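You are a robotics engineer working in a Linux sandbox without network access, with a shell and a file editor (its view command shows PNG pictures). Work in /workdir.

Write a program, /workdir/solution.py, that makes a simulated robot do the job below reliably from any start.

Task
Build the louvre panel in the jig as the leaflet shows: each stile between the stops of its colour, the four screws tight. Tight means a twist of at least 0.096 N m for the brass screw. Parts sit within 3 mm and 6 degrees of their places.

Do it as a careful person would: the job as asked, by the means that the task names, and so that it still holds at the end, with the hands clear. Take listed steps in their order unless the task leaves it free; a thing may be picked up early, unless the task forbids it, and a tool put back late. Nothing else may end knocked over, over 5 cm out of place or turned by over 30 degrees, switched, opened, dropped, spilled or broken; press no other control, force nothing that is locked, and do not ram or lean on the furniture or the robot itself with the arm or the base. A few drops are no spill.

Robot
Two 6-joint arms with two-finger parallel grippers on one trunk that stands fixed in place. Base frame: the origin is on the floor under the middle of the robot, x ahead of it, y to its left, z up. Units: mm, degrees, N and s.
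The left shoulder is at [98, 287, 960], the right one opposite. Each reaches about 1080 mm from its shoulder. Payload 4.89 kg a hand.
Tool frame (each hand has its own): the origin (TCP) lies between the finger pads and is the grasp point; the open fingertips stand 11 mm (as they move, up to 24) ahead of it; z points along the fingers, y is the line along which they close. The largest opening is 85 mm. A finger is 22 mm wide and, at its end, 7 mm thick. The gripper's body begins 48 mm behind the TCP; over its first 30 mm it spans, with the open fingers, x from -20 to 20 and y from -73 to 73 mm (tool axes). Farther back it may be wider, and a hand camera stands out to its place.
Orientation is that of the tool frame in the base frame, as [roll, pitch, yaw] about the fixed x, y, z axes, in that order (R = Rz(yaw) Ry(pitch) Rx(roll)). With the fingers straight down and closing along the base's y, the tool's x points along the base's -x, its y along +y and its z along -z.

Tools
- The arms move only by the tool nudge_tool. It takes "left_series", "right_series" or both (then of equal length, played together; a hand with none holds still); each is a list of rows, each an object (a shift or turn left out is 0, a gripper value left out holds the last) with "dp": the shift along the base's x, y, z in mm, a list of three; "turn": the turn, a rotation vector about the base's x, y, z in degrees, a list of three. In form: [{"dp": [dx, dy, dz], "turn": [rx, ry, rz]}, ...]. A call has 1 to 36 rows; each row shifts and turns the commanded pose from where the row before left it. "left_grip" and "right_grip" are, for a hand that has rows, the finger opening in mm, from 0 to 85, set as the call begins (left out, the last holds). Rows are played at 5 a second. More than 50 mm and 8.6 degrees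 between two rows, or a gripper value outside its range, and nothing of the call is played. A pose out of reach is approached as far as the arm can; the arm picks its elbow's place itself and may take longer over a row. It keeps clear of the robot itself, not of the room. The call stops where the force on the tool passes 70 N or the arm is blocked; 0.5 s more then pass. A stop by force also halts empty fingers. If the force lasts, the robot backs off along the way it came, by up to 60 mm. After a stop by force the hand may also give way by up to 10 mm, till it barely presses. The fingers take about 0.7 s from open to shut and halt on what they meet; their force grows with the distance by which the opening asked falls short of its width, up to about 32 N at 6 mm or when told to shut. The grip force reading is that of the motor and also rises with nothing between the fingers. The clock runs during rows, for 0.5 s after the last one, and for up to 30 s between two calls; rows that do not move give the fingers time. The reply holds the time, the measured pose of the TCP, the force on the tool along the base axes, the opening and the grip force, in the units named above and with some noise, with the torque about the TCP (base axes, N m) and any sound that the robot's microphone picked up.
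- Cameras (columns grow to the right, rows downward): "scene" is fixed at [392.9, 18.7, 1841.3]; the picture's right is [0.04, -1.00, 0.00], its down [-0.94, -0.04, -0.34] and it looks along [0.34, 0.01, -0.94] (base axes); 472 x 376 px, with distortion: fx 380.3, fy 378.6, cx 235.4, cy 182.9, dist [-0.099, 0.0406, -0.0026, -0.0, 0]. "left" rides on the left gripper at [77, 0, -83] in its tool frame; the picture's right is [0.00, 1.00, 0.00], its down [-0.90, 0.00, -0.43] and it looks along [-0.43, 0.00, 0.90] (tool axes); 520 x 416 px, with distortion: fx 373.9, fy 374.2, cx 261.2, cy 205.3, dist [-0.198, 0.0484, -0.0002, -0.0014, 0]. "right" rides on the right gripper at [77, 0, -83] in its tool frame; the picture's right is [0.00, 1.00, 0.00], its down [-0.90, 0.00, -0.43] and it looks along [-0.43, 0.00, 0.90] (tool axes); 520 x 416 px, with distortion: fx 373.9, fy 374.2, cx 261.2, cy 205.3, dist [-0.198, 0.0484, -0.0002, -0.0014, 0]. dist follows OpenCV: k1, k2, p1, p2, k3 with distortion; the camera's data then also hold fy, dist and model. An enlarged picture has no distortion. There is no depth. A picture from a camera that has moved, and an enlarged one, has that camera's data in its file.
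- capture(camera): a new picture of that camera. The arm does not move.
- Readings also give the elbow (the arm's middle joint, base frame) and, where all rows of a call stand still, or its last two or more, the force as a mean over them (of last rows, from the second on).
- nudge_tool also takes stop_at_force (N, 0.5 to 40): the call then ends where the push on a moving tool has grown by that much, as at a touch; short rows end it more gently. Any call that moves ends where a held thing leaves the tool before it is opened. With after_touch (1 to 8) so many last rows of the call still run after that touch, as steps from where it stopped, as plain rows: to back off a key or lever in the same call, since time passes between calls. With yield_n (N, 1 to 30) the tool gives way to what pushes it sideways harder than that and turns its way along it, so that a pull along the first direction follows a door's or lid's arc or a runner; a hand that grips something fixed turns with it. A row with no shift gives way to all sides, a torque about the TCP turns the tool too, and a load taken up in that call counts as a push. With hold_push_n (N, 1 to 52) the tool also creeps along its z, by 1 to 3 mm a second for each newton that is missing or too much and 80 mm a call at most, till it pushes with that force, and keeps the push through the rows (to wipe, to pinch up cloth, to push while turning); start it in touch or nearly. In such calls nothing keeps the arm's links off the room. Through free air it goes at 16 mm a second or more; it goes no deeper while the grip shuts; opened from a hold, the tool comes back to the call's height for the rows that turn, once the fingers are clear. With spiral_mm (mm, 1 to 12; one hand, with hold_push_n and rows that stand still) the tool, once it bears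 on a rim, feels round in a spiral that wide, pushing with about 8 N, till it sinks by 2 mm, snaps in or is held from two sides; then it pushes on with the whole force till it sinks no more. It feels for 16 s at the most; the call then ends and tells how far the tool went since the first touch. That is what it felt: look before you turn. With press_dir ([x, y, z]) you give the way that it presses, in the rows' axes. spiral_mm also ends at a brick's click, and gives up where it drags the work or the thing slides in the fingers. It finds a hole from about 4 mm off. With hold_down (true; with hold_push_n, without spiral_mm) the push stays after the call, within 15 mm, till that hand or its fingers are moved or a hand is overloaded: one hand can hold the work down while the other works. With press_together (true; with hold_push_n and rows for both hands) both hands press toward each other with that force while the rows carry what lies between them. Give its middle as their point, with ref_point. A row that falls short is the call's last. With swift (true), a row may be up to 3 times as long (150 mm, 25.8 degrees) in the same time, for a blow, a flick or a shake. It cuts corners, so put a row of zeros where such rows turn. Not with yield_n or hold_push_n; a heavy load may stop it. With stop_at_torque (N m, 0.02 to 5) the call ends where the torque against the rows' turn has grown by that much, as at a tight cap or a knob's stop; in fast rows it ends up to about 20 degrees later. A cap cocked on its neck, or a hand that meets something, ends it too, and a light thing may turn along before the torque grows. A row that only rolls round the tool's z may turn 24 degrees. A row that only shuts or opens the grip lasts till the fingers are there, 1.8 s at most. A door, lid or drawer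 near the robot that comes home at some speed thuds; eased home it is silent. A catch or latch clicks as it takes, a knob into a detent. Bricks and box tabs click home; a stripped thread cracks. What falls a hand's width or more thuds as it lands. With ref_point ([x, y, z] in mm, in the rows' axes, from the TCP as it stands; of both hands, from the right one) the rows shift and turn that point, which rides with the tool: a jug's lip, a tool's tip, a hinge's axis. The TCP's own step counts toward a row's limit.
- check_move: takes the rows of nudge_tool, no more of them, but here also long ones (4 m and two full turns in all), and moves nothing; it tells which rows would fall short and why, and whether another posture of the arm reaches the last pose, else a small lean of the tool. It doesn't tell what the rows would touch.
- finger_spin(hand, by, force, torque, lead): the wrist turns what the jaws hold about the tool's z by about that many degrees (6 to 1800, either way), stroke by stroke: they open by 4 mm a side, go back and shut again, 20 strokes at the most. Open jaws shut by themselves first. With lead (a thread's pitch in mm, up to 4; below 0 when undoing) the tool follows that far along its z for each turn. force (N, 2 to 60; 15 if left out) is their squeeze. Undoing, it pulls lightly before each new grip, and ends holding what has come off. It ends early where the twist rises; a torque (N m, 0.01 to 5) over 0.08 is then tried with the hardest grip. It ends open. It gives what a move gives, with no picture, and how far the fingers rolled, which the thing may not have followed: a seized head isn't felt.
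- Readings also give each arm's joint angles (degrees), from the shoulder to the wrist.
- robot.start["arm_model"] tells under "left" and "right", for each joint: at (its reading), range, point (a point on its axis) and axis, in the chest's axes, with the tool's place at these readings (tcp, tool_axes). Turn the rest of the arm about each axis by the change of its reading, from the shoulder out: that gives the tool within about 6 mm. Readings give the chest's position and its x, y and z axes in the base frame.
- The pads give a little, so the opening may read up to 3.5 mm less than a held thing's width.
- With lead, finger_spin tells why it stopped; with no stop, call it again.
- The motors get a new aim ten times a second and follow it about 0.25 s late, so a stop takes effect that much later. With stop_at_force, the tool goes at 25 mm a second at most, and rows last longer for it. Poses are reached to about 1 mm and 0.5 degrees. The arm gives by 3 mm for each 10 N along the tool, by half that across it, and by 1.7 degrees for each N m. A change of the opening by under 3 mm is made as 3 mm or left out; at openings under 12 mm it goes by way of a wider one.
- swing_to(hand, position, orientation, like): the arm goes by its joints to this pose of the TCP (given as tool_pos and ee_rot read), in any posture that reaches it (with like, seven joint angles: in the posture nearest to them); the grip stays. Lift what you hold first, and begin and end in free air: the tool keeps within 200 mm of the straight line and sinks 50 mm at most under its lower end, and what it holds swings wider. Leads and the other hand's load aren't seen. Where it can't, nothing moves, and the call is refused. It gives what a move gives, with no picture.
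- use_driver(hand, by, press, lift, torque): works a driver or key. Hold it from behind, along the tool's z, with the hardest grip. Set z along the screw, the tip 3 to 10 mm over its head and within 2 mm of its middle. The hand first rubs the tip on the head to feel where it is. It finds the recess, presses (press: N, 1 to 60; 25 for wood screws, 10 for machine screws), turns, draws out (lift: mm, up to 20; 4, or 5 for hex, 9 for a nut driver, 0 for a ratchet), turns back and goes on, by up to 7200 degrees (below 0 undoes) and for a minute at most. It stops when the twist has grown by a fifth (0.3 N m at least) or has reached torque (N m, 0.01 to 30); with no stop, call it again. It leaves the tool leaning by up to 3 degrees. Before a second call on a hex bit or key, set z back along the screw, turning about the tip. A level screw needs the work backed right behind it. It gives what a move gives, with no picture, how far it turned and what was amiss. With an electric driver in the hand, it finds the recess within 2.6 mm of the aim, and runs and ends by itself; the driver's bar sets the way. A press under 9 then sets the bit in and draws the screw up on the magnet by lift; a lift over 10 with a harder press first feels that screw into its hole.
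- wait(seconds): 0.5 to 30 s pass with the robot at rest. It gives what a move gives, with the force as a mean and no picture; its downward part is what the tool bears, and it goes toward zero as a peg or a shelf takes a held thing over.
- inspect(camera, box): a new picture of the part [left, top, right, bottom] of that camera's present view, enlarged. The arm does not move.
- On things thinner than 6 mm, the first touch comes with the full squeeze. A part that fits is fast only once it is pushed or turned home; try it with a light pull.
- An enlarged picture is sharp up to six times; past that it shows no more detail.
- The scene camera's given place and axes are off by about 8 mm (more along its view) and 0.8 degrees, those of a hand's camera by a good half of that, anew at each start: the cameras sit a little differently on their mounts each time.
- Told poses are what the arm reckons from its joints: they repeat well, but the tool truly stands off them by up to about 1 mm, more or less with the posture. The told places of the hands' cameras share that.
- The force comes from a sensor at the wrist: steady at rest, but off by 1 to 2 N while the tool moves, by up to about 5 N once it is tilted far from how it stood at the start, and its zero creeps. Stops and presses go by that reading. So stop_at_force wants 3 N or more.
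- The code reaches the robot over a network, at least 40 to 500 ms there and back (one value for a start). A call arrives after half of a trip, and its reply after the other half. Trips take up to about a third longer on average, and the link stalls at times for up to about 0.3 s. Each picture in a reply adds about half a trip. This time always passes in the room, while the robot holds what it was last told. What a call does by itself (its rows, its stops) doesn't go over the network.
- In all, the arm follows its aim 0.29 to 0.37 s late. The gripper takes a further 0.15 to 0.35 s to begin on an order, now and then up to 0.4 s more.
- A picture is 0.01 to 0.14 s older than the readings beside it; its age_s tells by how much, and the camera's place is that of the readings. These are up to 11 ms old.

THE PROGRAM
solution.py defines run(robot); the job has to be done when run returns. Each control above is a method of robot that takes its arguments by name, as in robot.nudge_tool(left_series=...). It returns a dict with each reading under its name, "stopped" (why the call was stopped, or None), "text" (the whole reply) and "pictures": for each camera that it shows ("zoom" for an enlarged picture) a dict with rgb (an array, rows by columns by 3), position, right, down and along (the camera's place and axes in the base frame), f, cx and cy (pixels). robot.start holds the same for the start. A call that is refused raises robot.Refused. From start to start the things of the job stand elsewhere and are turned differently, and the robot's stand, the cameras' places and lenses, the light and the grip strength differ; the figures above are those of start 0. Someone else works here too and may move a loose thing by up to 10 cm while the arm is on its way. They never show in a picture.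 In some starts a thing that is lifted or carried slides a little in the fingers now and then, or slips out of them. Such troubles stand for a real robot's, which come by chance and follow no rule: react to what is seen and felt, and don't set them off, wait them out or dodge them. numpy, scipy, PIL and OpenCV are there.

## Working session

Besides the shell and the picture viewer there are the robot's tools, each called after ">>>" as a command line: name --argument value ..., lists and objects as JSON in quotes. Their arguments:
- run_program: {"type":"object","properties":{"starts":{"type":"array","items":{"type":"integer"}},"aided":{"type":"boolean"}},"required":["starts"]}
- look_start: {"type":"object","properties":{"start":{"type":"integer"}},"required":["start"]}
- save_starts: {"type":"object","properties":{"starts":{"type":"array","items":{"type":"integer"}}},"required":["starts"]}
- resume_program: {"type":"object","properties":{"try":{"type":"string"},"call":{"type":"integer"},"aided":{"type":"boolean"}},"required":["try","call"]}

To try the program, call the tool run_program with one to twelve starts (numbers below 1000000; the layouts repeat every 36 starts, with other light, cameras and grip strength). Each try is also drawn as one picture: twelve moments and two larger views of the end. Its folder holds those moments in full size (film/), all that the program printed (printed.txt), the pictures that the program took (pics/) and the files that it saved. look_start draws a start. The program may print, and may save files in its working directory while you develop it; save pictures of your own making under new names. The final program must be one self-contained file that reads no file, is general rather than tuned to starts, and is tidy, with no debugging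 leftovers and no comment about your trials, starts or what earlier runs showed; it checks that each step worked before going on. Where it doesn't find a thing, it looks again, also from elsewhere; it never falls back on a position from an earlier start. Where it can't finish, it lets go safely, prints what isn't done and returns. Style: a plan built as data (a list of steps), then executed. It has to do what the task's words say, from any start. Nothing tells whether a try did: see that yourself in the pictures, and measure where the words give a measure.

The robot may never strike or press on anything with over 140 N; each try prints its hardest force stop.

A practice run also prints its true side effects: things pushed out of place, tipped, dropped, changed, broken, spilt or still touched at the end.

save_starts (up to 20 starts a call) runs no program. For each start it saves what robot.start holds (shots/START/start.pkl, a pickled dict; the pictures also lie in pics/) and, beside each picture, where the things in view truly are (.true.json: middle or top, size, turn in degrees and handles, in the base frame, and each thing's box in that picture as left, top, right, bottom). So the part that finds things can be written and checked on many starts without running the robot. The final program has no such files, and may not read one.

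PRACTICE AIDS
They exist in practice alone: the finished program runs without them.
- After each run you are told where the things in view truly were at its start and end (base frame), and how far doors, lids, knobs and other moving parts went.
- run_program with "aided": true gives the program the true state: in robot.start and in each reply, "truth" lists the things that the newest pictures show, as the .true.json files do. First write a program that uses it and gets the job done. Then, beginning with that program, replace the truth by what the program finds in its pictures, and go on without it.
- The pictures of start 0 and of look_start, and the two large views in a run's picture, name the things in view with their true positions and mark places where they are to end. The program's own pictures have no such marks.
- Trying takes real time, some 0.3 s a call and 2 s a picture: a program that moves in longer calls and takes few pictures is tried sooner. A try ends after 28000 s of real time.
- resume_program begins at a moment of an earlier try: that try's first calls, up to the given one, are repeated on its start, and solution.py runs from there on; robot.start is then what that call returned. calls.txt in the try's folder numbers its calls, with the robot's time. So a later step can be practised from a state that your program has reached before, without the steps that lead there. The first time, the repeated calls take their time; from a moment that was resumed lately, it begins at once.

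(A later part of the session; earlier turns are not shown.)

View /workdir/pics/s.png

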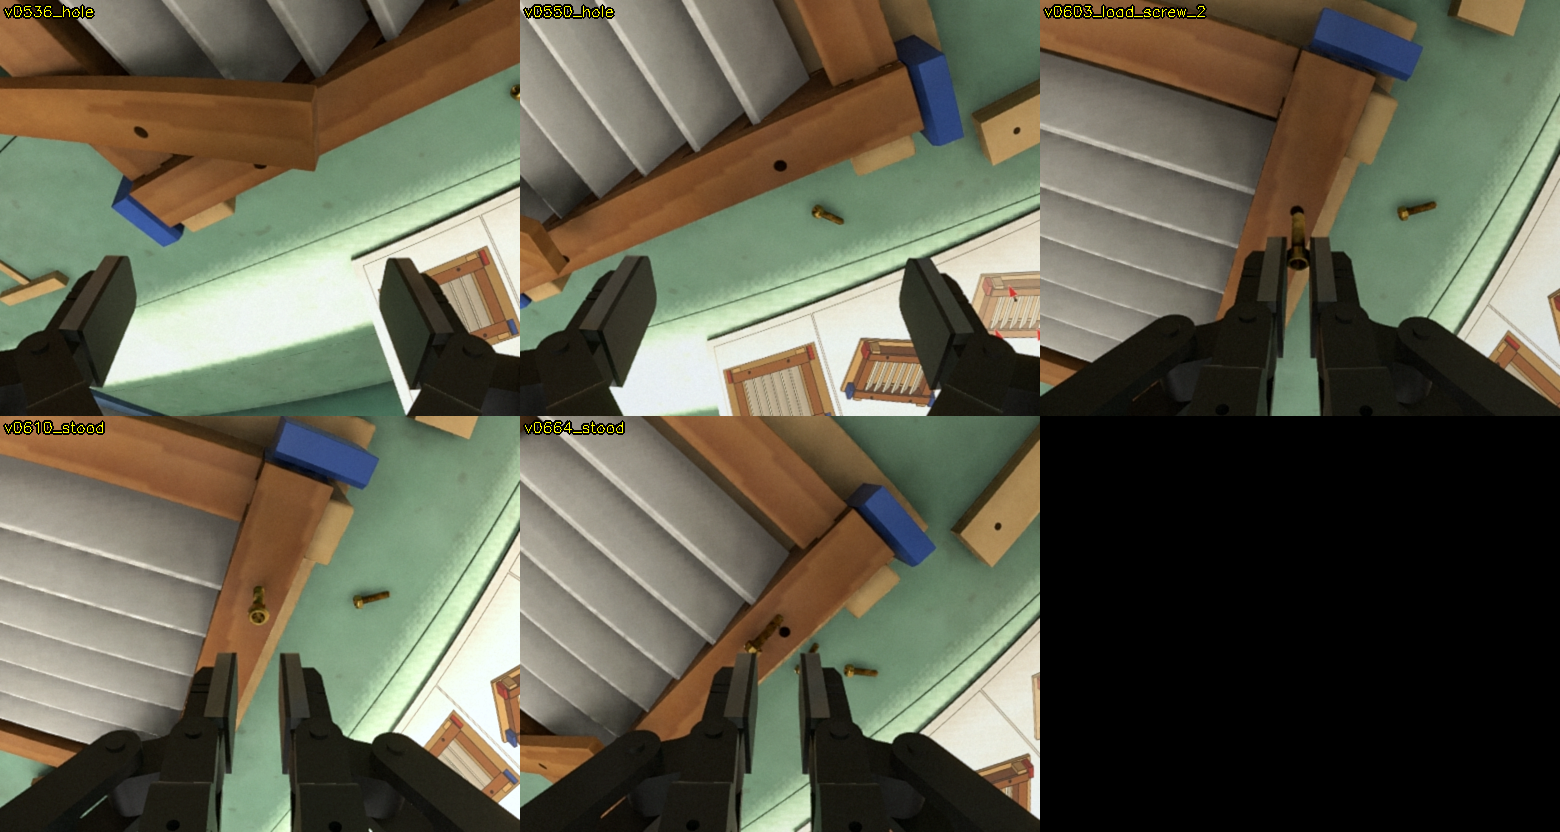

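```bash
cd /workdir && ls && wc -l src/* && cat src/00_head* src/10_geometry* src/20_shapes*
```

```text
ba.py
base.py
c1.pkl
c1.py
c2.py
c3.py
c4.py
c5.py
cal.pkl
cal1.py
dev.py
devlib.py
ed.py
f1.py
f2.py
f3.py
f4.py
l.sh
m0.pkl
m1.py
m2.py
mk.sh
p.sh
pics
q1.py
q2.py
q3.py
q4.py
q5.py
q6.py
q7.py
q8.py
r.sh
runs
sheet.py
shots
show.py
solution.py
src
src_old
start0
t1.py
t2.py
t3.py
t4.py
t5.py
t6.py
t7.py
t8.py
t9.py
th.py
th0.pkl
v1.py
v2.py
v3.py
w.sh
   15 src/00_head.py
   79 src/10_geometry.py
  219 src/20_shapes.py
  230 src/30_vision.py
  176 src/35_finding.py
   95 src/40_arms.py
  244 src/45_hand.py
  122 src/50_shop.py
  252 src/55_woodwork.py
  155 src/60_slats.py
  163 src/70_screws.py
  136 src/80_driver.py
   55 src/90_plan.py
 1941 total
"""Builds the louvre panel in its jig: stiles, rails, slats, cover beads, then the four screws."""
import functools
import itertools

import cv2
import numpy as np
from scipy.ndimage import gaussian_filter1d
from scipy.optimize import least_squares, linear_sum_assignment
from scipy.spatial.transform import Rotation

BENCH = 740.0  # height of the bench top
PLATE = BENCH + 12  # height of the jig's plate
BIT = 220.0  # from the electric driver's top to its tip
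HOLDER = 42.0  # from the middle of the tool block to either driver
HOLE_X, HOLE_Y = 70.0, -5.0  # where a stile or a bead has its screw holes


# ---------------------------------------------------------------- geometry
# A pose is a 4 x 4 matrix. Lengths are in mm, angles in degrees.

def shift(x=0.0, y=0.0, z=0.0):
    T = np.eye(4)
    T[:3, 3] = x, y, z
    return T


def turn(x=0.0, y=0.0, z=0.0):
    """The pose that turns by the rotation vector (x, y, z)."""
    T = np.eye(4)
    T[:3, :3] = cv2.Rodrigues(np.radians([x, y, z], dtype=float))[0]
    return T


def nudged(T, d):
    """T, shifted by d[:3] and turned by d[3:] in its own axes."""
    return T @ shift(*d[:3]) @ turn(*d[3:])


def inverse(T):
    out = np.eye(4)
    out[:3, :3] = T[:3, :3].T
    out[:3, 3] = -T[:3, :3].T @ T[:3, 3]
    return out


def apply(T, points):
    return np.asarray(points, float) @ T[:3, :3].T + T[:3, 3]


def difference(A, B):
    """The shift and the turn, both in the base's axes, that take pose A to pose B."""
    return B[:3, 3] - A[:3, 3], Rotation.from_matrix(B[:3, :3] @ A[:3, :3].T).as_rotvec(degrees=True)


def distance(A, B):
    """How far apart two poses are, as (mm, degrees)."""
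    return tuple(np.linalg.norm(part) for part in difference(A, B))


def moved(T, dp=(0, 0, 0), dr=(0, 0, 0)):
    """T, shifted by dp and turned on the spot by dr, in the base's axes."""
    out = turn(*dr) @ T
    out[:3, 3] = T[:3, 3] + dp
    return out


def above(T, height):
    return shift(z=height) @ T


def between(A, B, step, angle):
    """Evenly spaced poses from A (left out) to B."""
    dp, dr = difference(A, B)
    n = int(max(1, np.ceil(np.linalg.norm(dp) / step), np.ceil(np.linalg.norm(dr) / angle)))
    return [moved(A, dp * k / n, dr * k / n) for k in range(1, n + 1)]


def flat(x, y, z, yaw):
    return shift(x, y, z) @ turn(z=yaw)


def yaw_of(T):
    return np.degrees(np.arctan2(T[1, 0], T[0, 0]))


def tilt_of(T):
    return np.degrees(np.arccos(np.clip(T[2, 2], -1, 1)))


def unit(v):
    return np.asarray(v, float) / np.linalg.norm(v)


FINGERS_DOWN = turn(y=180)


# ---------------------------------------------------------------- shapes
# Each long part has its length along its own x, and its middle at its origin.

class Shape:
    """Edges to look for in pictures, and boxes that hide things and that the arms must miss."""

    def __init__(self, edges, boxes, piece=9.0):
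        self.edges = np.array(edges, float).reshape(-1, 2, 3)
        boxes = np.array(boxes, float).reshape(-1, 3, 2)
        self.low, self.high = boxes.min(2), boxes.max(2)
        self.size = self.high.max(0, initial=0) - self.low.min(0, initial=0)
        mids, halves = [], []
        owners = []  # dev
        for a, b in self.edges:
            length = np.linalg.norm(b - a)
            trim = min(1.5, 0.2 * length) / length
            n = max(1, round(length / piece))
            for k in range(n):
                mids.append(a + (b - a) * (trim + (1 - 2 * trim) * (k + 0.5) / n))
                halves.append((b - a) * (1 - 2 * trim) * 0.5 / n)
                owners.append(owners[-1] + (k == 0) if owners else 0)  # dev
        self.mids, self.halves = np.reshape(mids, (-1, 3)), np.reshape(halves, (-1, 3))
        self.owners = np.array(owners, int)  # dev

    def pieces(self, eye):
        """The middles and half lengths of the edge pieces that an eye at this point sees."""
        seen = ~self.blocks(eye, self.mids, -0.15)
        return self.mids[seen], self.halves[seen]

    def blocks(self, eye, points, swell):
        """Which points lie behind the boxes, swollen by so many mm."""
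        way = points - eye
        way = np.where(np.abs(way) < 1e-6, 1e-6, way)[:, None]
        a, b = (self.low - swell - eye) / way, (self.high + swell - eye) / way
        enter, leave = np.minimum(a, b).max(2), np.maximum(a, b).min(2)
        return np.any((enter < leave) & (enter < 1) & (leave > 0), 1)

    def skin(self):
        """Points along the boxes' long edges, to stand for the shape while it is carried."""
        points = []
        for low, high in zip(self.low, self.high):
            counts = np.where(high - low == (high - low).max(), (high - low) // 12 + 2, 2).astype(int)
            points += itertools.product(*map(np.linspace, low, high, counts))
        return np.array(points)


class Turned(Shape):
    """A round thing along z, given by the (radius, z) corners of its profile. Its edges are its outline."""

    def __init__(self, profile, piece):
        self.profile, self.piece = np.array(profile, float), piece
        spans = [(max(a[0], b[0]), a[1], b[1]) for a, b in zip(profile, profile[1:]) if b[1] - a[1] > 0.1]
        super().__init__([], [[(-r, r), (-r, r), (low, high)] for r, low, high in spans])

    def pieces(self, eye):
        edges, (radii, zs) = [], self.profile.T
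        for r, z in self.profile:
            edges += circle(0, 0, z, r, max(12, round(6.3 * r / self.piece)))
        for (r, low), (s, high) in zip(self.profile, self.profile[1:]):
            touch = (r + (s - r) / (high - low) * (eye[2] - low)) / max(np.hypot(*eye[:2]), 1e-6)
            for a in np.arctan2(eye[1], eye[0]) + np.array([-1, 1]) * np.arccos(np.clip(touch, -1, 1)):
                edges += [((r * np.cos(a), r * np.sin(a), low), (s * np.cos(a), s * np.sin(a), high))] * int(abs(touch) < 1)
        cut = Shape(edges, [], self.piece)
        ways = (cut.mids - eye) / np.linalg.norm(cut.mids - eye, axis=1, keepdims=True)
        spots = cut.mids[:, None] + ways[:, None] * np.linspace(-1, 1, 161)[:, None] * np.ptp(zs)
        depth = np.interp(spots[..., 2], zs, radii, 0, 0) - np.hypot(spots[..., 0], spots[..., 1])
        depth = np.minimum(depth, np.minimum(spots[..., 2] - zs[0], zs[-1] - spots[..., 2]))
        outer = depth.max(1) < 0.1
        return cut.mids[outer], cut.halves[outer]


def loop(points):
    return [(points[k - 1], points[k]) for k in range(len(points))]


def rectangle(xs, ys, z):
    return loop([(xs[0], ys[0], z), (xs[1], ys[0], z), (xs[1], ys[1], z), (xs[0], ys[1], z)])


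def circle(x, y, z, radius, sides=8):
    angles = (np.arange(sides) + 0.5) * 2 * np.pi / sides
    r = radius * (1 + 0.5 * (np.pi / sides) ** 2 * 0.85)
    return loop([(x + r * np.cos(a), y + r * np.sin(a), z) for a in angles])


def box_edges(xs, ys, zs):
    uprights = [((x, y, zs[0]), (x, y, zs[1])) for x in xs for y in ys]
    return rectangle(xs, ys, zs[0]) + rectangle(xs, ys, zs[1]) + uprights


def around(*sizes):
    return [(-s / 2, s / 2) for s in sizes]


def stile_shape(side):
    """The teeth face +y. The grooves run down toward -x if side is 1, toward +x if it is -1."""
    edges = rectangle((-135, 135), (-15, 15), -18)
    edges += [((-135, -15, 18), (135, -15, 18))]
    for s in (-1, 1):
        edges += [((135 * s, -15, 18), (135 * s, 15, 18))]
        edges += [((135 * s, y, -18), (135 * s, y, 18)) for y in (-15, 15)]
        edges += rectangle((105 * s, 133 * s), (-14, 3), 18) + circle(HOLE_X * s, HOLE_Y, 18, 2.65)
        edges += [((x * s, 5, 16.7), (x * s, 15, 16.7)) for x in (113.8, 126.2)]
        edges += [((x * s, 15, -14), (x * s, 15, 16.7)) for x in (113.8, 126.2)]
        edges += [((113.8 * s, 5, 18), (126.2 * s, 5, 18))]
    mouths = np.arange(-64, 97, 32.0)
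    for x in mouths:
        edges += [(((x - 6.5) * side, 5, 17), ((x - 6.5) * side, 15, 17)),
                  (((x - 6) * side, 5, 18), ((x + 2) * side, 5, 18)),
                  (((x - 7) * side, 15, 17), ((x - 30) * side, 15, -6))]
    for a, b in zip([-112.5, *(mouths + 6)], [*(mouths - 7.5), 112.5]):
        edges += [((a * side, 15, 18), (b * side, 15, 18))]
    return Shape(edges, [around(270, 30, 36)])


def rail_shape():
    body = around(149, 30, 36)
    edges = [((-74.5, y, z), (74.5, y, z)) for y in (-15, 15) for z in (-18, 18)]
    boxes = [body]
    for s in (-1, 1):
        x, end = 74.5 * s, 84.5 * s
        boxes.append([(x, end), (-5.8, 5.8), (-14, 18)])
        edges += [((end, -5.8, z), (end, 5.8, z)) for z in (-14, 18)]
        for t in (-1, 1):
            edges += [((x, 5.8 * t, 18), (x, 15 * t, 18)), ((x, 5.8 * t, 18), (end, 5.8 * t, 18)),
                      ((x, 15 * t, -18), (x, 15 * t, 18)), ((end, 5.8 * t, -14), (end, 5.8 * t, 18))]
    return Shape(edges, boxes)


def bead_shape():
    body = around(270, 30, 8)
    edges = box_edges(*body)[:8] + circle(-HOLE_X, HOLE_Y, 4, 3) + circle(HOLE_X, HOLE_Y, 4, 3)
    return Shape(edges, [body])


def slat_shape():
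    """Standing on edge, with its thickness along y."""
    body = around(169, 7, 38)
    return Shape(box_edges(*body), [body], piece=7.0)


def jig_shape():
    """The origin is the middle of the plate's top; the red stops are on the -x side."""
    plate = [(-124.4, 124.4), (-164.3, 164.3), (-12, 0)]
    edges, boxes = rectangle(plate[0], plate[1], 0), [plate]
    for s, t in itertools.product((-1, 1), repeat=2):
        xs, (inner, bevel, outer) = (78 * s, 118.7 * s), (136.7 * t, 140.6 * t, 152.6 * t)
        edges += [((xs[0], y, z), (xs[1], y, z))
                  for y, z in ((outer, 42), (bevel, 42), (inner, 40.5), (inner, 0), (outer, 0))]
        for x in xs:
            edges += [((x, bevel, 42), (x, outer, 42)), ((x, inner, 0), (x, outer, 0)),
                      ((x, inner, 0), (x, inner, 40.5)), ((x, outer, 0), (x, outer, 42))]
        block = [(105.5 * s, 118.5 * s), (100.2 * t, 129.3 * t), (0, 41)]
        edges += rectangle(block[0], block[1], 41)
        boxes += [[xs, (inner, outer), (0, 42)], block]
    return Shape(edges, boxes)


def comb_shape():
    """The origin is on the bench; the slats stand across it, 32 mm apart."""
    racks = [[(-100, 100), (47.4 * s, 62.6 * s), (0, 22)] for s in (-1, 1)]
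    return Shape([edge for rack in racks for edge in rectangle(*rack[:2], 22)], [[(-92, 92), (-50, 50), (0, 4)], *racks])


def block(xs, ys, zs):
    return Shape([], [[xs, ys, zs]])


def plain_block(length, width, height):
    body = [*around(length, width), (0, height)]
    return Shape(box_edges(*body), [body])


def ring(radius):
    return Shape(circle(0, 0, 0, radius, 12), [[*around(2 * radius, 2 * radius), (-1, -0.5)]])


def driver_shape():
    """The electric driver, upright, with the middle of the cross on its top at the origin."""
    edges = []
    for s in (-1, 1):
        edges += loop([(21 * s, -13, -94), (21 * s, 13, -94), (21 * s, 13, -30), (21 * s, -13, -30)])
        for swap in (slice(None), slice(None, None, -1)):
            strokes = [((1.1 * s, t * 1.1), (1.1 * s, t * 5)) for t in (-1, 1)] + [((5 * s, -1.1), (5 * s, 1.1))]
            edges += [((*a[swap], 0), (*b[swap], 0)) for a, b in strokes]
    boxes = [[(-21, 21), (-21, 21), (-118, 0)], [(-13, 13), (-34, 34), (-146, -118)], [(-3, 3), (-3, 3), (-BIT, -146)]]
    return Shape(edges, boxes, piece=6.0)


def fingertip(gap):
    """How far the fingertips stand ahead of the TCP at this opening."""
    return np.sqrt(57.15 ** 2 - (gap / 2 - 6.1) ** 2) - 32.75


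def gripper_shape(gap):
    """The pads' outline and the boxes of fingers and links, in the tool frame."""
    tip, half = fingertip(gap), gap / 2
    edges, boxes = [], []
    for s in (-1, 1):
        inner, outer = (half + 0.15) * s, (half + 6.7) * s
        edges += [((-11, inner, tip - 34), (-11, inner, tip - 5)), ((11, outer, tip - 12), (11, outer, tip - 4)),
                  ((10, inner, tip - 3.3), (10, outer, tip - 3.3))]
        boxes += [[(-10.9, 10.9), (inner, outer), (tip - 38, tip - 4.5)],
                  [(-7, 7), (inner, outer), (tip - 38, tip)],
                  [(-7, 7), (inner, (half + 14) * s), (tip - 45, tip - 9)],
                  [(-20, 20), ((half + 1) * s, (half + 17) * s), (tip - 70, tip - 36)],
                  [(-15, 15), (inner, (half + 38) * s), (tip - 70, tip - 38)]]
    return Shape(edges, boxes, piece=4.0)


STILE = {"red": stile_shape(1), "blue": stile_shape(-1)}
RAIL, BEAD, SLAT, JIG = rail_shape(), bead_shape(), slat_shape(), jig_shape()
COMB, DRIVER, SCREW_BLOCK, TOOL_BLOCK = comb_shape(), driver_shape(), plain_block(190, 32, 15), plain_block(190, 70, 70)
SCREW = Turned([(1.8, -12), (2.4, -11), (2.4, 8.1), (4.65, 8.15), (4.65, 10.7), (3.7, 12)], 2.5)
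TIP = Turned([(0.7, 0), (2.9, 6), (3, 60)], 4.0)  # the driver's bit
HOLE, SOCKET = ring(3), ring(5.2)  # in a bead, in the tool block
```

```bash
cd /workdir && cat src/30_vision* src/35_finding*
```

```text
# ---------------------------------------------------------------- fitting shapes to pictures

def told_pose(picture):
    """The camera's pose as the robot reckons it: x right, y down, z along the view."""
    u, _, v = np.linalg.svd(np.array([picture["right"], picture["down"], picture["along"]], float).T)
    T = shift(*picture["position"])
    T[:3, :3] = u @ v
    return T


LENS = shift(76.9, 0, -82.1) @ turn(y=-25.48) @ turn(z=90)  # a hand's camera in the tool frame, as built


class View:
    """A picture from a hand's camera, which sits off its told place by mount. The fingers are blinds in it."""

    def __init__(self, picture, gap, mount, tint):
        self.rgb = np.asarray(picture["rgb"], np.float32) * np.float32(tint)
        self.told = told_pose(picture)
        self.pose, self.tool = self.told @ mount, self.told @ inverse(LENS)
        self.blinds = [(gripper_shape(gap), self.tool)]
        self.focal = np.array([picture["f"], picture.get("fy", picture["f"])], float)
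        self.centre = np.array([picture["cx"], picture["cy"]], float)
        self.dist = np.array(picture.get("dist", np.zeros(5)), float)
        self.size = np.array(self.rgb.shape[1::-1])
        self.smooth = cv2.GaussianBlur(self.rgb, (0, 0), 0.7)

    def pixels(self, local):
        """Where points in the camera's frame fall in the picture."""
        depth = np.maximum(local[..., 2], 1.0)
        x, y = local[..., 0] / depth, local[..., 1] / depth
        k1, k2, p1, p2, k3 = self.dist
        r = np.minimum(x * x + y * y, 4.0)
        bent = [x * k + 2 * p1 * x * y + p2 * (r + 2 * x * x), y * k + p1 * (r + 2 * y * y) + 2 * p2 * x * y]
        return np.stack(bent, -1) * self.focal + self.centre

    def project(self, points):
        return self.pixels(apply(inverse(self.pose), points))

    def ray(self, pixel):
        """The direction, in the base frame, in which this pixel looks."""
        guess = (np.asarray(pixel, float) - self.centre) / self.focal
        for _ in range(20):
            guess = guess + (pixel - self.pixels(np.append(guess, 1.0))) / self.focal
        return unit(self.pose[:3, :3] @ np.append(guess, 1.0))

    def inside(self, pixels, margin=2):
        return np.all((pixels >= margin) & (pixels <= self.size - 1 - margin), -1)

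    def sample(self, pixels, image=None):
        pixels = np.asarray(pixels, np.float32)
        image = self.smooth if image is None else image
        return cv2.remap(image, pixels[..., 0], pixels[..., 1], cv2.INTER_LINEAR, borderMode=cv2.BORDER_REPLICATE)

    def hidden(self, points, things, swell):
        """Which points lie behind the boxes of these (shape, pose) pairs, swollen by so many mm."""
        out = np.zeros(len(points), bool)
        for shape, T in things:
            back = inverse(T)
            out |= shape.blocks(apply(back, self.pose[:3, 3]), apply(back, points), swell)
        return out

    def free(self, others=()):
        """An image that is 0 where the fingers or these other things cover the picture, else 1."""
        mask = np.ones(self.rgb.shape[:2], np.float32)
        for shape, T in [*self.blinds, *others]:
            for low, high in zip(shape.low - 2, shape.high + 2):
                steps = [np.linspace(a, b, 7) for a, b in zip(low, high)]
                local = apply(inverse(self.pose) @ T, list(itertools.product(*steps)))
                local = local[local[:, 2] > 0.3 * np.hypot(local[:, 0], local[:, 1])]
                if len(local):
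                    cv2.fillConvexPoly(mask, cv2.convexHull(self.pixels(local).astype(np.int32)), 0.0)
        return mask

    def sees(self, points, others=(), own=None):
        points = np.atleast_2d(points)
        blinds = [blind for blind in self.blinds if blind[0] is not own]
        return (self.inside(self.project(points)) & ~self.hidden(points, blinds, 1.5)
                & ~self.hidden(points, others, 0.3))


class Trace:
    """The visible edge pieces of a shape in a view, and how the picture changes across each."""
    STEP = 0.5

    def __init__(self, view, shape, T, others, reach):
        self.view = view
        points, halves = shape.pieces(apply(inverse(T), view.pose[:3, 3]))
        mids, halves = apply(T, points), halves @ T[:3, :3].T
        keep = view.sees(mids - halves, others, shape) & view.sees(mids + halves, others, shape)
        along = view.project(mids + halves) - view.project(mids - halves)
        length = np.linalg.norm(along, axis=1)
        keep &= length > 1.0
        self.points = points[keep]
        self.owners = shape.owners[~shape.blocks(apply(inverse(T), view.pose[:3, 3]), shape.mids, -0.15)][keep] if type(shape) is Shape else None  # dev
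        self.pixels, along = view.project(mids[keep]), along[keep]
        self.normals = along[:, ::-1] * [-1, 1] / length[keep, None]
        self.worth = np.sqrt(np.minimum(length[keep] / 10, 1.0))
        self.offsets = np.arange(-reach - 3, reach + 3.1, self.STEP)
        self.change = self.score = np.zeros((0, len(self.offsets)))
        if keep.any():
            self.read_profiles(along)

    def read_profiles(self, along):
        spots = (self.pixels[:, None, None] + along[:, None, None] * np.linspace(-0.45, 0.45, 7)[:, None, None]
                 + self.normals[:, None, None] * self.offsets[:, None])
        colours = self.view.sample(spots.reshape(-1, len(self.offsets), 2))
        colours = colours.reshape(len(self.pixels), 7, -1, 3).mean(1)
        self.change = np.linalg.norm(gaussian_filter1d(colours, 1.0, axis=1, order=1), axis=2) / self.STEP
        floor = 2.0 + 0.02 * colours.mean(2)
        ridge = self.change - gaussian_filter1d(self.change, 5.0, axis=1)
        self.score = np.clip(2.2 * ridge / (self.change + floor), 0, 1)

    def predict(self, T, camera=None):
        """How far, across its edge and in pixels, each piece would lie from where it was traced."""
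        local = apply(inverse(self.view.pose if camera is None else camera) @ T, self.points)
        return np.sum((self.view.pixels(local) - self.pixels) * self.normals, 1)

    def match(self, expected, width):
        """The edge nearest to each expected offset: its offset, and how much it counts."""
        c = self.change
        peaks = np.zeros_like(c)
        peaks[:, 1:-1] = (c[:, 1:-1] >= c[:, :-2]) & (c[:, 1:-1] > c[:, 2:])
        merit = peaks * self.score * np.exp(-0.5 * ((self.offsets - expected[:, None]) / width) ** 2)
        rows, k = np.arange(len(c)), np.clip(merit.argmax(1), 1, c.shape[1] - 2)
        a, b, d = c[rows, k - 1], c[rows, k], c[rows, k + 1]
        fraction = np.clip(0.5 * (a - d) / np.minimum(a - 2 * b + d, -1e-6), -0.5, 0.5)
        strength = np.where(merit[rows, k] > 0.02, np.minimum(self.score[rows, k] / 0.5, 1.0), 0.0)
        return self.offsets[k] + fraction * self.STEP, strength * self.worth


def slopes(predict, size):
    """The Jacobian of predict at zero."""
    base = predict(np.zeros(size))
    return np.stack([(predict(d) - base) / 0.05 for d in np.eye(size) * 0.05], 1)


def best_on_grid(traces, jacobians, slack):
    """The change within the slack that lays most edge pieces on edges. Tries the three loosest ways."""
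    spread = np.array([np.percentile(np.abs(column), 90) for column in np.vstack(jacobians).T]) * slack
    ways = np.argsort(-spread)[:3]
    counts = np.clip(np.ceil(spread[ways] / 1.5), 1, 14).astype(int)
    blur = max(0.8, 0.55 * (spread[ways] / counts).max())
    grid = np.zeros((np.prod(2 * counts + 1), 6), np.float32)
    grid[:, ways] = list(itertools.product(*[np.linspace(-1, 1, 2 * n + 1) for n in counts]))
    total = -0.002 * sum(len(t.points) for t in traces) * np.sum(grid ** 2, 1)
    grid *= slack
    for trace, J in zip(traces, jacobians):
        table = gaussian_filter1d(trace.score, blur / trace.STEP, axis=1) * trace.worth[:, None]
        index = (grid @ J.T.astype(np.float32) - trace.offsets[0]) / trace.STEP + 0.5
        index = np.clip(index, 0, table.shape[1] - 1).astype(np.int32)
        total += table[np.arange(len(table)), index].sum(1)
    return grid[total.argmax()].astype(float)


class Fit:
    """A shape's pose as fitted to views, starting from a guess.

    slack says how far off the guess may be along and about the shape's own axes. support is the share
    of its edges that were found, for the loose direction that has least; score is the edges found less those
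    missed; spread is the remaining doubt."""

    def __init__(self, shape, guess, views, slack, others=()):
        self.pose, self.share, self.support, self.score = guess, 0.0, 0.0, -np.inf
        slack = np.maximum(np.asarray(slack, float), 1e-3)
        self.spread = slack
        lever = np.abs([shape.low, shape.high]).max()
        play = np.linalg.norm(slack[:3]) + np.radians(slack[3:].max()) * lever
        taken = np.zeros(6)
        for stage, widths in enumerate([(2.5, 2.0, 1.5), (1.5, 1.2, 1.0), (1.0, 1.0)]):
            traces = []
            for view in views:
                scale = view.focal[0] / np.linalg.norm(self.pose[:3, 3] - view.pose[:3, 3])
                reach = np.ceil(np.clip(play * scale, 4, 60)) if stage == 0 else 4
                traces.append(Trace(view, shape, self.pose, others, reach))
            traces = [t for t in traces if len(t.points)]
            if sum(len(t.points) for t in traces) < 6:
                return
            jacobians = [slopes(lambda d, t=t: t.predict(nudged(self.pose, d)), 6) for t in traces]
            J = np.vstack(jacobians)
            d = best_on_grid(traces, jacobians, slack) if stage == 0 else np.zeros(6)
            for width in widths:
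                matches = [t.match(j @ d, width) for t, j in zip(traces, jacobians)]
                found, strength = (np.concatenate(part) for part in zip(*matches))
                for _ in range(3):
                    weights = strength / (1 + ((found - J @ d) / (0.6 * width)) ** 2) ** 2
                    normal = J.T @ (J * weights[:, None]) + np.diag(slack ** -2)
                    d = np.linalg.solve(normal, J.T @ (weights * found) - taken / slack ** 2)
            self.pose, taken = nudged(self.pose, d), taken + d
        worth = np.concatenate([t.worth for t in traces])
        hits = strength * (np.abs(found - J @ d) < 1.2)
        telling = J ** 2 * slack ** 2
        loose = worth @ telling > 4.0
        self.share, self.score = hits.sum() / worth.sum(), 2 * hits.sum() - worth.sum()
        self.support = min([self.share, *((hits @ telling)[loose] / (worth @ telling)[loose])])
        self.spread = np.sqrt(np.diag(np.linalg.inv(normal)))


def calibrate(views, jig):
    """A camera's mount and the jig's pose, from views of the jig and of the fingers in front of it."""
    slack = np.array([6, 6, 12, 0.8, 0.8, 0.8, 20, 20, 0.1, 0.03, 0.03, 3])
    corners = list(itertools.product((-100, 100), (-140, 140), (20,)))
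    seen = [inverse(v.pose) @ Fit(JIG, jig, [v], (14, 14, 4, 0.7, 0.7, 1.0)).pose for v in views]

    def misfit(x):
        gaps = [apply(nudged(v.told, x[:6]) @ T, corners) - apply(nudged(jig, x[6:]), corners)
                for v, T in zip(views, seen)]
        return np.r_[np.ravel(gaps), x / slack]

    x = least_squares(misfit, np.zeros(12), loss="soft_l1").x
    for width in (3.0, 2.0, 1.2, 1.2):
        rows = []
        for view in views:
            view.pose, T = nudged(view.told, x[:6]), nudged(jig, x[6:])
            for shape, pose, share in ((JIG, T, 1.0), (*view.blinds[0], 0.0)):
                trace = Trace(view, shape, pose, (), 7)
                J = slopes(lambda d: trace.predict(nudged(pose, d[6:] * share), nudged(view.pose, d[:6])), 12)
                rows.append((J, *trace.match(np.zeros(len(J)), width)))
        J, found, strength = (np.concatenate(part) for part in zip(*rows))
        d = np.zeros(12)
        for _ in range(4):
            weights = 4 * strength / (1 + ((found - J @ d) / (0.6 * width)) ** 2) ** 2
            d = np.linalg.solve(J.T @ (J * weights[:, None]) + np.diag(slack ** -2), J.T @ (weights * found) - x / slack ** 2)
        x = x + d
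    T = nudged(jig, x[6:])
    quality = np.mean((np.abs(found - J @ d) < 1) & (strength > 0))
    return nudged(np.eye(4), x[:6]), flat(*T[:2, 3], PLATE, yaw_of(T)), quality


# ---------------------------------------------------------------- finding things by colour

def ramp(value, low, high):
    return np.clip((value - low) / (high - low), 0, 1)


def tint_from(view, jig):
    """The gains that give the jig's plate its usual colour."""
    spots = apply(jig, list(itertools.product(range(-60, 61, 10), range(-120, 121, 10), (0,))))
    r, g, b = np.median(view.sample(view.project(spots[view.sees(spots)])[None])[0], 0)
    return np.array([1.23 * g / r, 1.0, 0.655 * g / b])


def hues(rgb):
    """How much each pixel looks like each of the colours that matter here, from 0 to 1."""
    r, g, b = (rgb[..., k] + 8.0 for k in range(3))
    warm, cool = np.log(r / g), np.log(b / g)
    lit = ramp(np.maximum(np.maximum(r, g), b), 45, 75)
    speck = cv2.morphologyEx(np.log(g), cv2.MORPH_BLACKHAT, np.ones((11, 11), np.uint8))
    red = ramp(warm + cool, 0.15, 0.4) * ramp(warm, 0.2, 0.35) * lit
    return {"red": red,
            "blue": ramp(cool, 0.15, 0.35) * ramp(warm, 0.1, 0.0) * lit,
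            "brown": ramp(warm, 0.25, 0.32) * (1 - red),
            "yellow": ramp(cool, -0.9, -1.2) * ramp(warm, 0.55, 0.4) * lit,
            "green": ramp(warm, -0.03, -0.12) * ramp(cool, 0.12, 0.05),
            "wood": ramp(warm, 0.03, 0.1) * ramp(cool, -0.17, -0.27),
            "brass": ramp(speck, 0.08, 0.45) * ramp(warm - cv2.blur(warm, (21, 21)), -0.02, 0.08),
            "white": ramp(np.abs(warm - 0.03), 0.13, 0.07) * ramp(cool, -0.24, -0.17) * ramp(cool, 0.15, 0.08) * lit}


class Plan:
    """Views redrawn from straight above, true to scale for whatever lies at height z."""

    def __init__(self, views, z, centre, half, cell=2.0, others=()):
        self.z, self.cell, self.centre = z, cell, np.array(centre[:2], float)
        xs, ys = (c + np.arange(-(h // cell), h // cell + 1) * cell for c, h in zip(centre, half))
        self.points = np.stack(np.broadcast_arrays(xs[None, :], ys[:, None], z), -1)
        self.layers = []
        for view in views:
            pixels = view.project(self.points)
            seen = view.inside(pixels) & (view.sample(pixels, view.free(others)) > 0.9)
            self.layers.append((view.sample(pixels), seen))
        self.seen = sum(seen.astype(np.float32) for _, seen in self.layers)
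        maps = [(hues(rgb), seen) for rgb, seen in self.layers]
        self.hue = {name: np.float32(sum(m[name] * seen for m, seen in maps) / np.maximum(self.seen, 1)) ** 2
                    for name in maps[0][0]}

    def scan(self, pattern, yaws, count, apart=20.0):
        """The best poses for a pattern of (hue, weight, [(xs, ys), ...]) patches, as (score, pose) pairs."""
        rows, cols = self.seen.shape
        size = int(np.hypot(rows, cols)) | 1
        pad = int(max(np.abs(patches).max() for _, _, patches in pattern) / self.cell) + 2
        size += 2 * pad
        total = sum(max(weight, 0) for _, weight, _ in pattern)
        peaks = []
        for yaw in yaws:
            R = turn(z=yaw)[:2, :2]
            warp = np.c_[R, (np.array([cols, rows]) - 1) / 2 - R @ np.full(2, (size - 1) / 2)]
            sums = {name: cv2.integral(cv2.warpAffine(self.hue[name], warp, (size, size), flags=cv2.WARP_INVERSE_MAP + 1),
                                       sdepth=cv2.CV_32F) for name in {name for name, _, _ in pattern}}
            score = np.zeros((size - 2 * pad,) * 2, np.float32)
            for name, weight, patches in pattern:
                bounds = np.floor(np.sort(patches) / self.cell + 0.999).astype(int) + pad
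                area = np.prod(bounds[..., 1] - bounds[..., 0], 1).sum()
                for xs, ys in bounds:
                    for (x, y), sign in zip(itertools.product(xs, ys), (1, -1, -1, 1)):
                        score += sums[name][y:y + len(score), x:x + len(score)] * (sign * weight / area / total)
            for _ in range(count):
                _, best, _, spot = cv2.minMaxLoc(score)
                xy = self.centre + R @ (np.array(spot) + pad - (size - 1) / 2) * self.cell
                peaks.append((best, xy, yaw))
                cv2.circle(score, spot, int(apart / self.cell), -1.0, -1)
        found = []
        for best, xy, yaw in sorted(peaks, key=lambda peak: -peak[0]):
            if len(found) < count and all(np.linalg.norm(xy - T[:2, 3]) > apart for _, T in found):
                found.append((best, flat(*xy, self.z, yaw)))
        return found


def both_ends(xs, ys):
    return [(xs, ys), ((-xs[0], -xs[1]), ys)]


def both_sides(xs, ys):
    return [(xs, ys), (xs, (-ys[0], -ys[1]))]


JIG_PATTERN = [("red", 1, both_sides((-119, -79), (137, 153))), ("blue", 1, both_sides((79, 119), (137, 153))),
               ("red", -0.4, both_sides((-75, -60), (137, 153))), ("blue", -0.4, both_sides((123, 138), (137, 153)))]
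LEAFLET_FOOT = [("white", 1, [((3, 14), (-190, 190))]), ("white", -1, [((-14, -3), (-190, 190))])]


def fit_jig(view, guess):
    """For a camera that is not calibrated: the share of edges found, the jig's pose, and the camera's offset along its view."""
    fits = []
    for along in (-12, -4, 4, 12):
        view.pose = view.told @ shift(z=along)
        fit = Fit(JIG, guess, [view], (12, 12, 3, 0.6, 0.6, 3))
        fits.append((fit.share, flat(*fit.pose[:2, 3], PLATE, yaw_of(fit.pose)), along + fit.pose[2, 3] - PLATE))
    return max(fits, key=lambda fit: fit[0])


def find_jig(view, centre):
    peaks = Plan([view], PLATE + 42, centre, (330, 400)).scan(JIG_PATTERN, range(0, 360, 4), 3)
    return max((fit_jig(view, T @ shift(z=-42)) for _, T in peaks), key=lambda fit: fit[0])


def outline(hue, length, width, rim=8):
    """The pattern of a bar in one colour, with a rim in others."""
    x, y = length / 2, width / 2
    return [(hue, 1, [((-x, x), (-y, y))]), (hue, -0.3, both_ends((x + 3, x + 3 + rim), (-y, y))),
            (hue, -0.5, both_sides((-x, x), (y + 3, y + 3 + rim)))]


def stile_pattern(colour):
    return [(colour, 1, both_ends((105, 133), (-14, 3))), ("brown", 0.3, [((-100, 100), (-14, 14))]),
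            ("brown", 0.2, both_ends((105, 135), (6, 14)))]


class Kind:
    """A sort of thing: its shape, how it rests on the bench, and its pattern from above at height top."""

    def __init__(self, shape, rest, pattern, top, slack, period=180, flips=(0,), cell=2.0):
        self.shape, self.rest, self.pattern, self.top = shape, rest, pattern, top
        self.slack, self.period, self.flips, self.cell = slack, period, flips, cell

    def fit(self, guess, views, others):
        """The best fit near a guess, of those for each way round."""
        fits = [Fit(self.shape, moved(guess, dr=(0, 0, flip)), views, self.slack, others) for flip in self.flips]
        return max(fits, key=lambda fit: fit.share)

    def guesses(self, views, centre, half, count, others=()):
        plan = Plan(views, BENCH + self.top, centre, half, self.cell, others)
        peaks = plan.scan(self.pattern, range(0, self.period, 3 if self.cell > 1 else 15), count, 16.0)
        return [(score, T @ shift(z=-self.top) @ self.rest) for score, T in peaks]

    def search(self, views, centre, half, others, count, hints):
        """Up to so many things of this sort in an area or at the hinted poses, clear of the other things."""
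        guesses = [T for score, T in self.guesses(views, centre, half, 2 * count + 3) if score > 0.25]
        fits = [self.fit(T, views, others) for T in [*hints, *guesses]]
        middle = (self.shape.low[0] + self.shape.high[0]) / 2
        spine = middle + np.outer(np.linspace(-0.4, 0.4, 9), [self.shape.size[0], 0, 0])
        found = []
        for fit in sorted(fits, key=lambda fit: -fit.share - fit.support):
            clear = gaps_to(apply(fit.pose, spine)[None], np.zeros(9), [*others, *((self.shape, T) for T in found)])[0] > 1.5
            if clear and fit.share > 0.6 and fit.support > 0.45 and len(found) < count:
                found.append(fit.pose)
        return found


CROSS = [("yellow", 1, [((-17, 17), (-17, 17))]), ("yellow", -0.6, [((-5, 5), (-1, 1)), ((-1, 1), (-5, 5))])]
KINDS = {
    "red stile": Kind(STILE["red"], shift(z=18), stile_pattern("red"), 36, (6, 6, 2, 0.3, 0.3, 3), 360),
    "blue stile": Kind(STILE["blue"], shift(z=18), stile_pattern("blue"), 36, (6, 6, 2, 0.3, 0.3, 3), 360),
    "rail": Kind(RAIL, shift(z=18), outline("brown", 165, 30), 36, (10, 12, 2, 0.3, 0.3, 5)),
    "bead": Kind(BEAD, shift(z=14), outline("brown", 270, 30), 18, (10, 6, 5, 0.5, 2, 3)),
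    "slat": Kind(SLAT, shift(z=27), outline("white", 169, 7), 46, (8, 6, 1, 2, 0.3, 3)),
    "comb": Kind(COMB, shift(), outline("wood", 196, 126), 22, (10, 8, 0, 0, 0, 4)),
    "screw block": Kind(SCREW_BLOCK, shift(), outline("wood", 190, 32), 15, (8, 8, 0, 0, 0, 4)),
    "driver": Kind(DRIVER, shift(z=226.5), CROSS, 226.5, (4, 4, 1, 0.5, 0.5, 10), 90, (0, 90), 1.0),
    "screw": Kind(SCREW, shift(z=3.4) @ turn(y=83), outline("brass", 22, 5, 3), 3, (0, 3, 4, 14, 0, 0), 180, (0, 180), 1.0),
}


def kind_of(name):
    return KINDS[name.rstrip(" 0123456789")]


def bead_way_round(T, view):
    """A bead's pose, turned end for end if its holes show on the other side."""
    def brightness(y):
        points = apply(T, [(-HOLE_X, y, 4), (HOLE_X, y, 4)])
        return view.sample(view.project(points)[None])[0].sum(1)[view.sees(points)].sum()
    return T if brightness(HOLE_Y) <= brightness(-HOLE_Y) else T @ turn(z=180)
```

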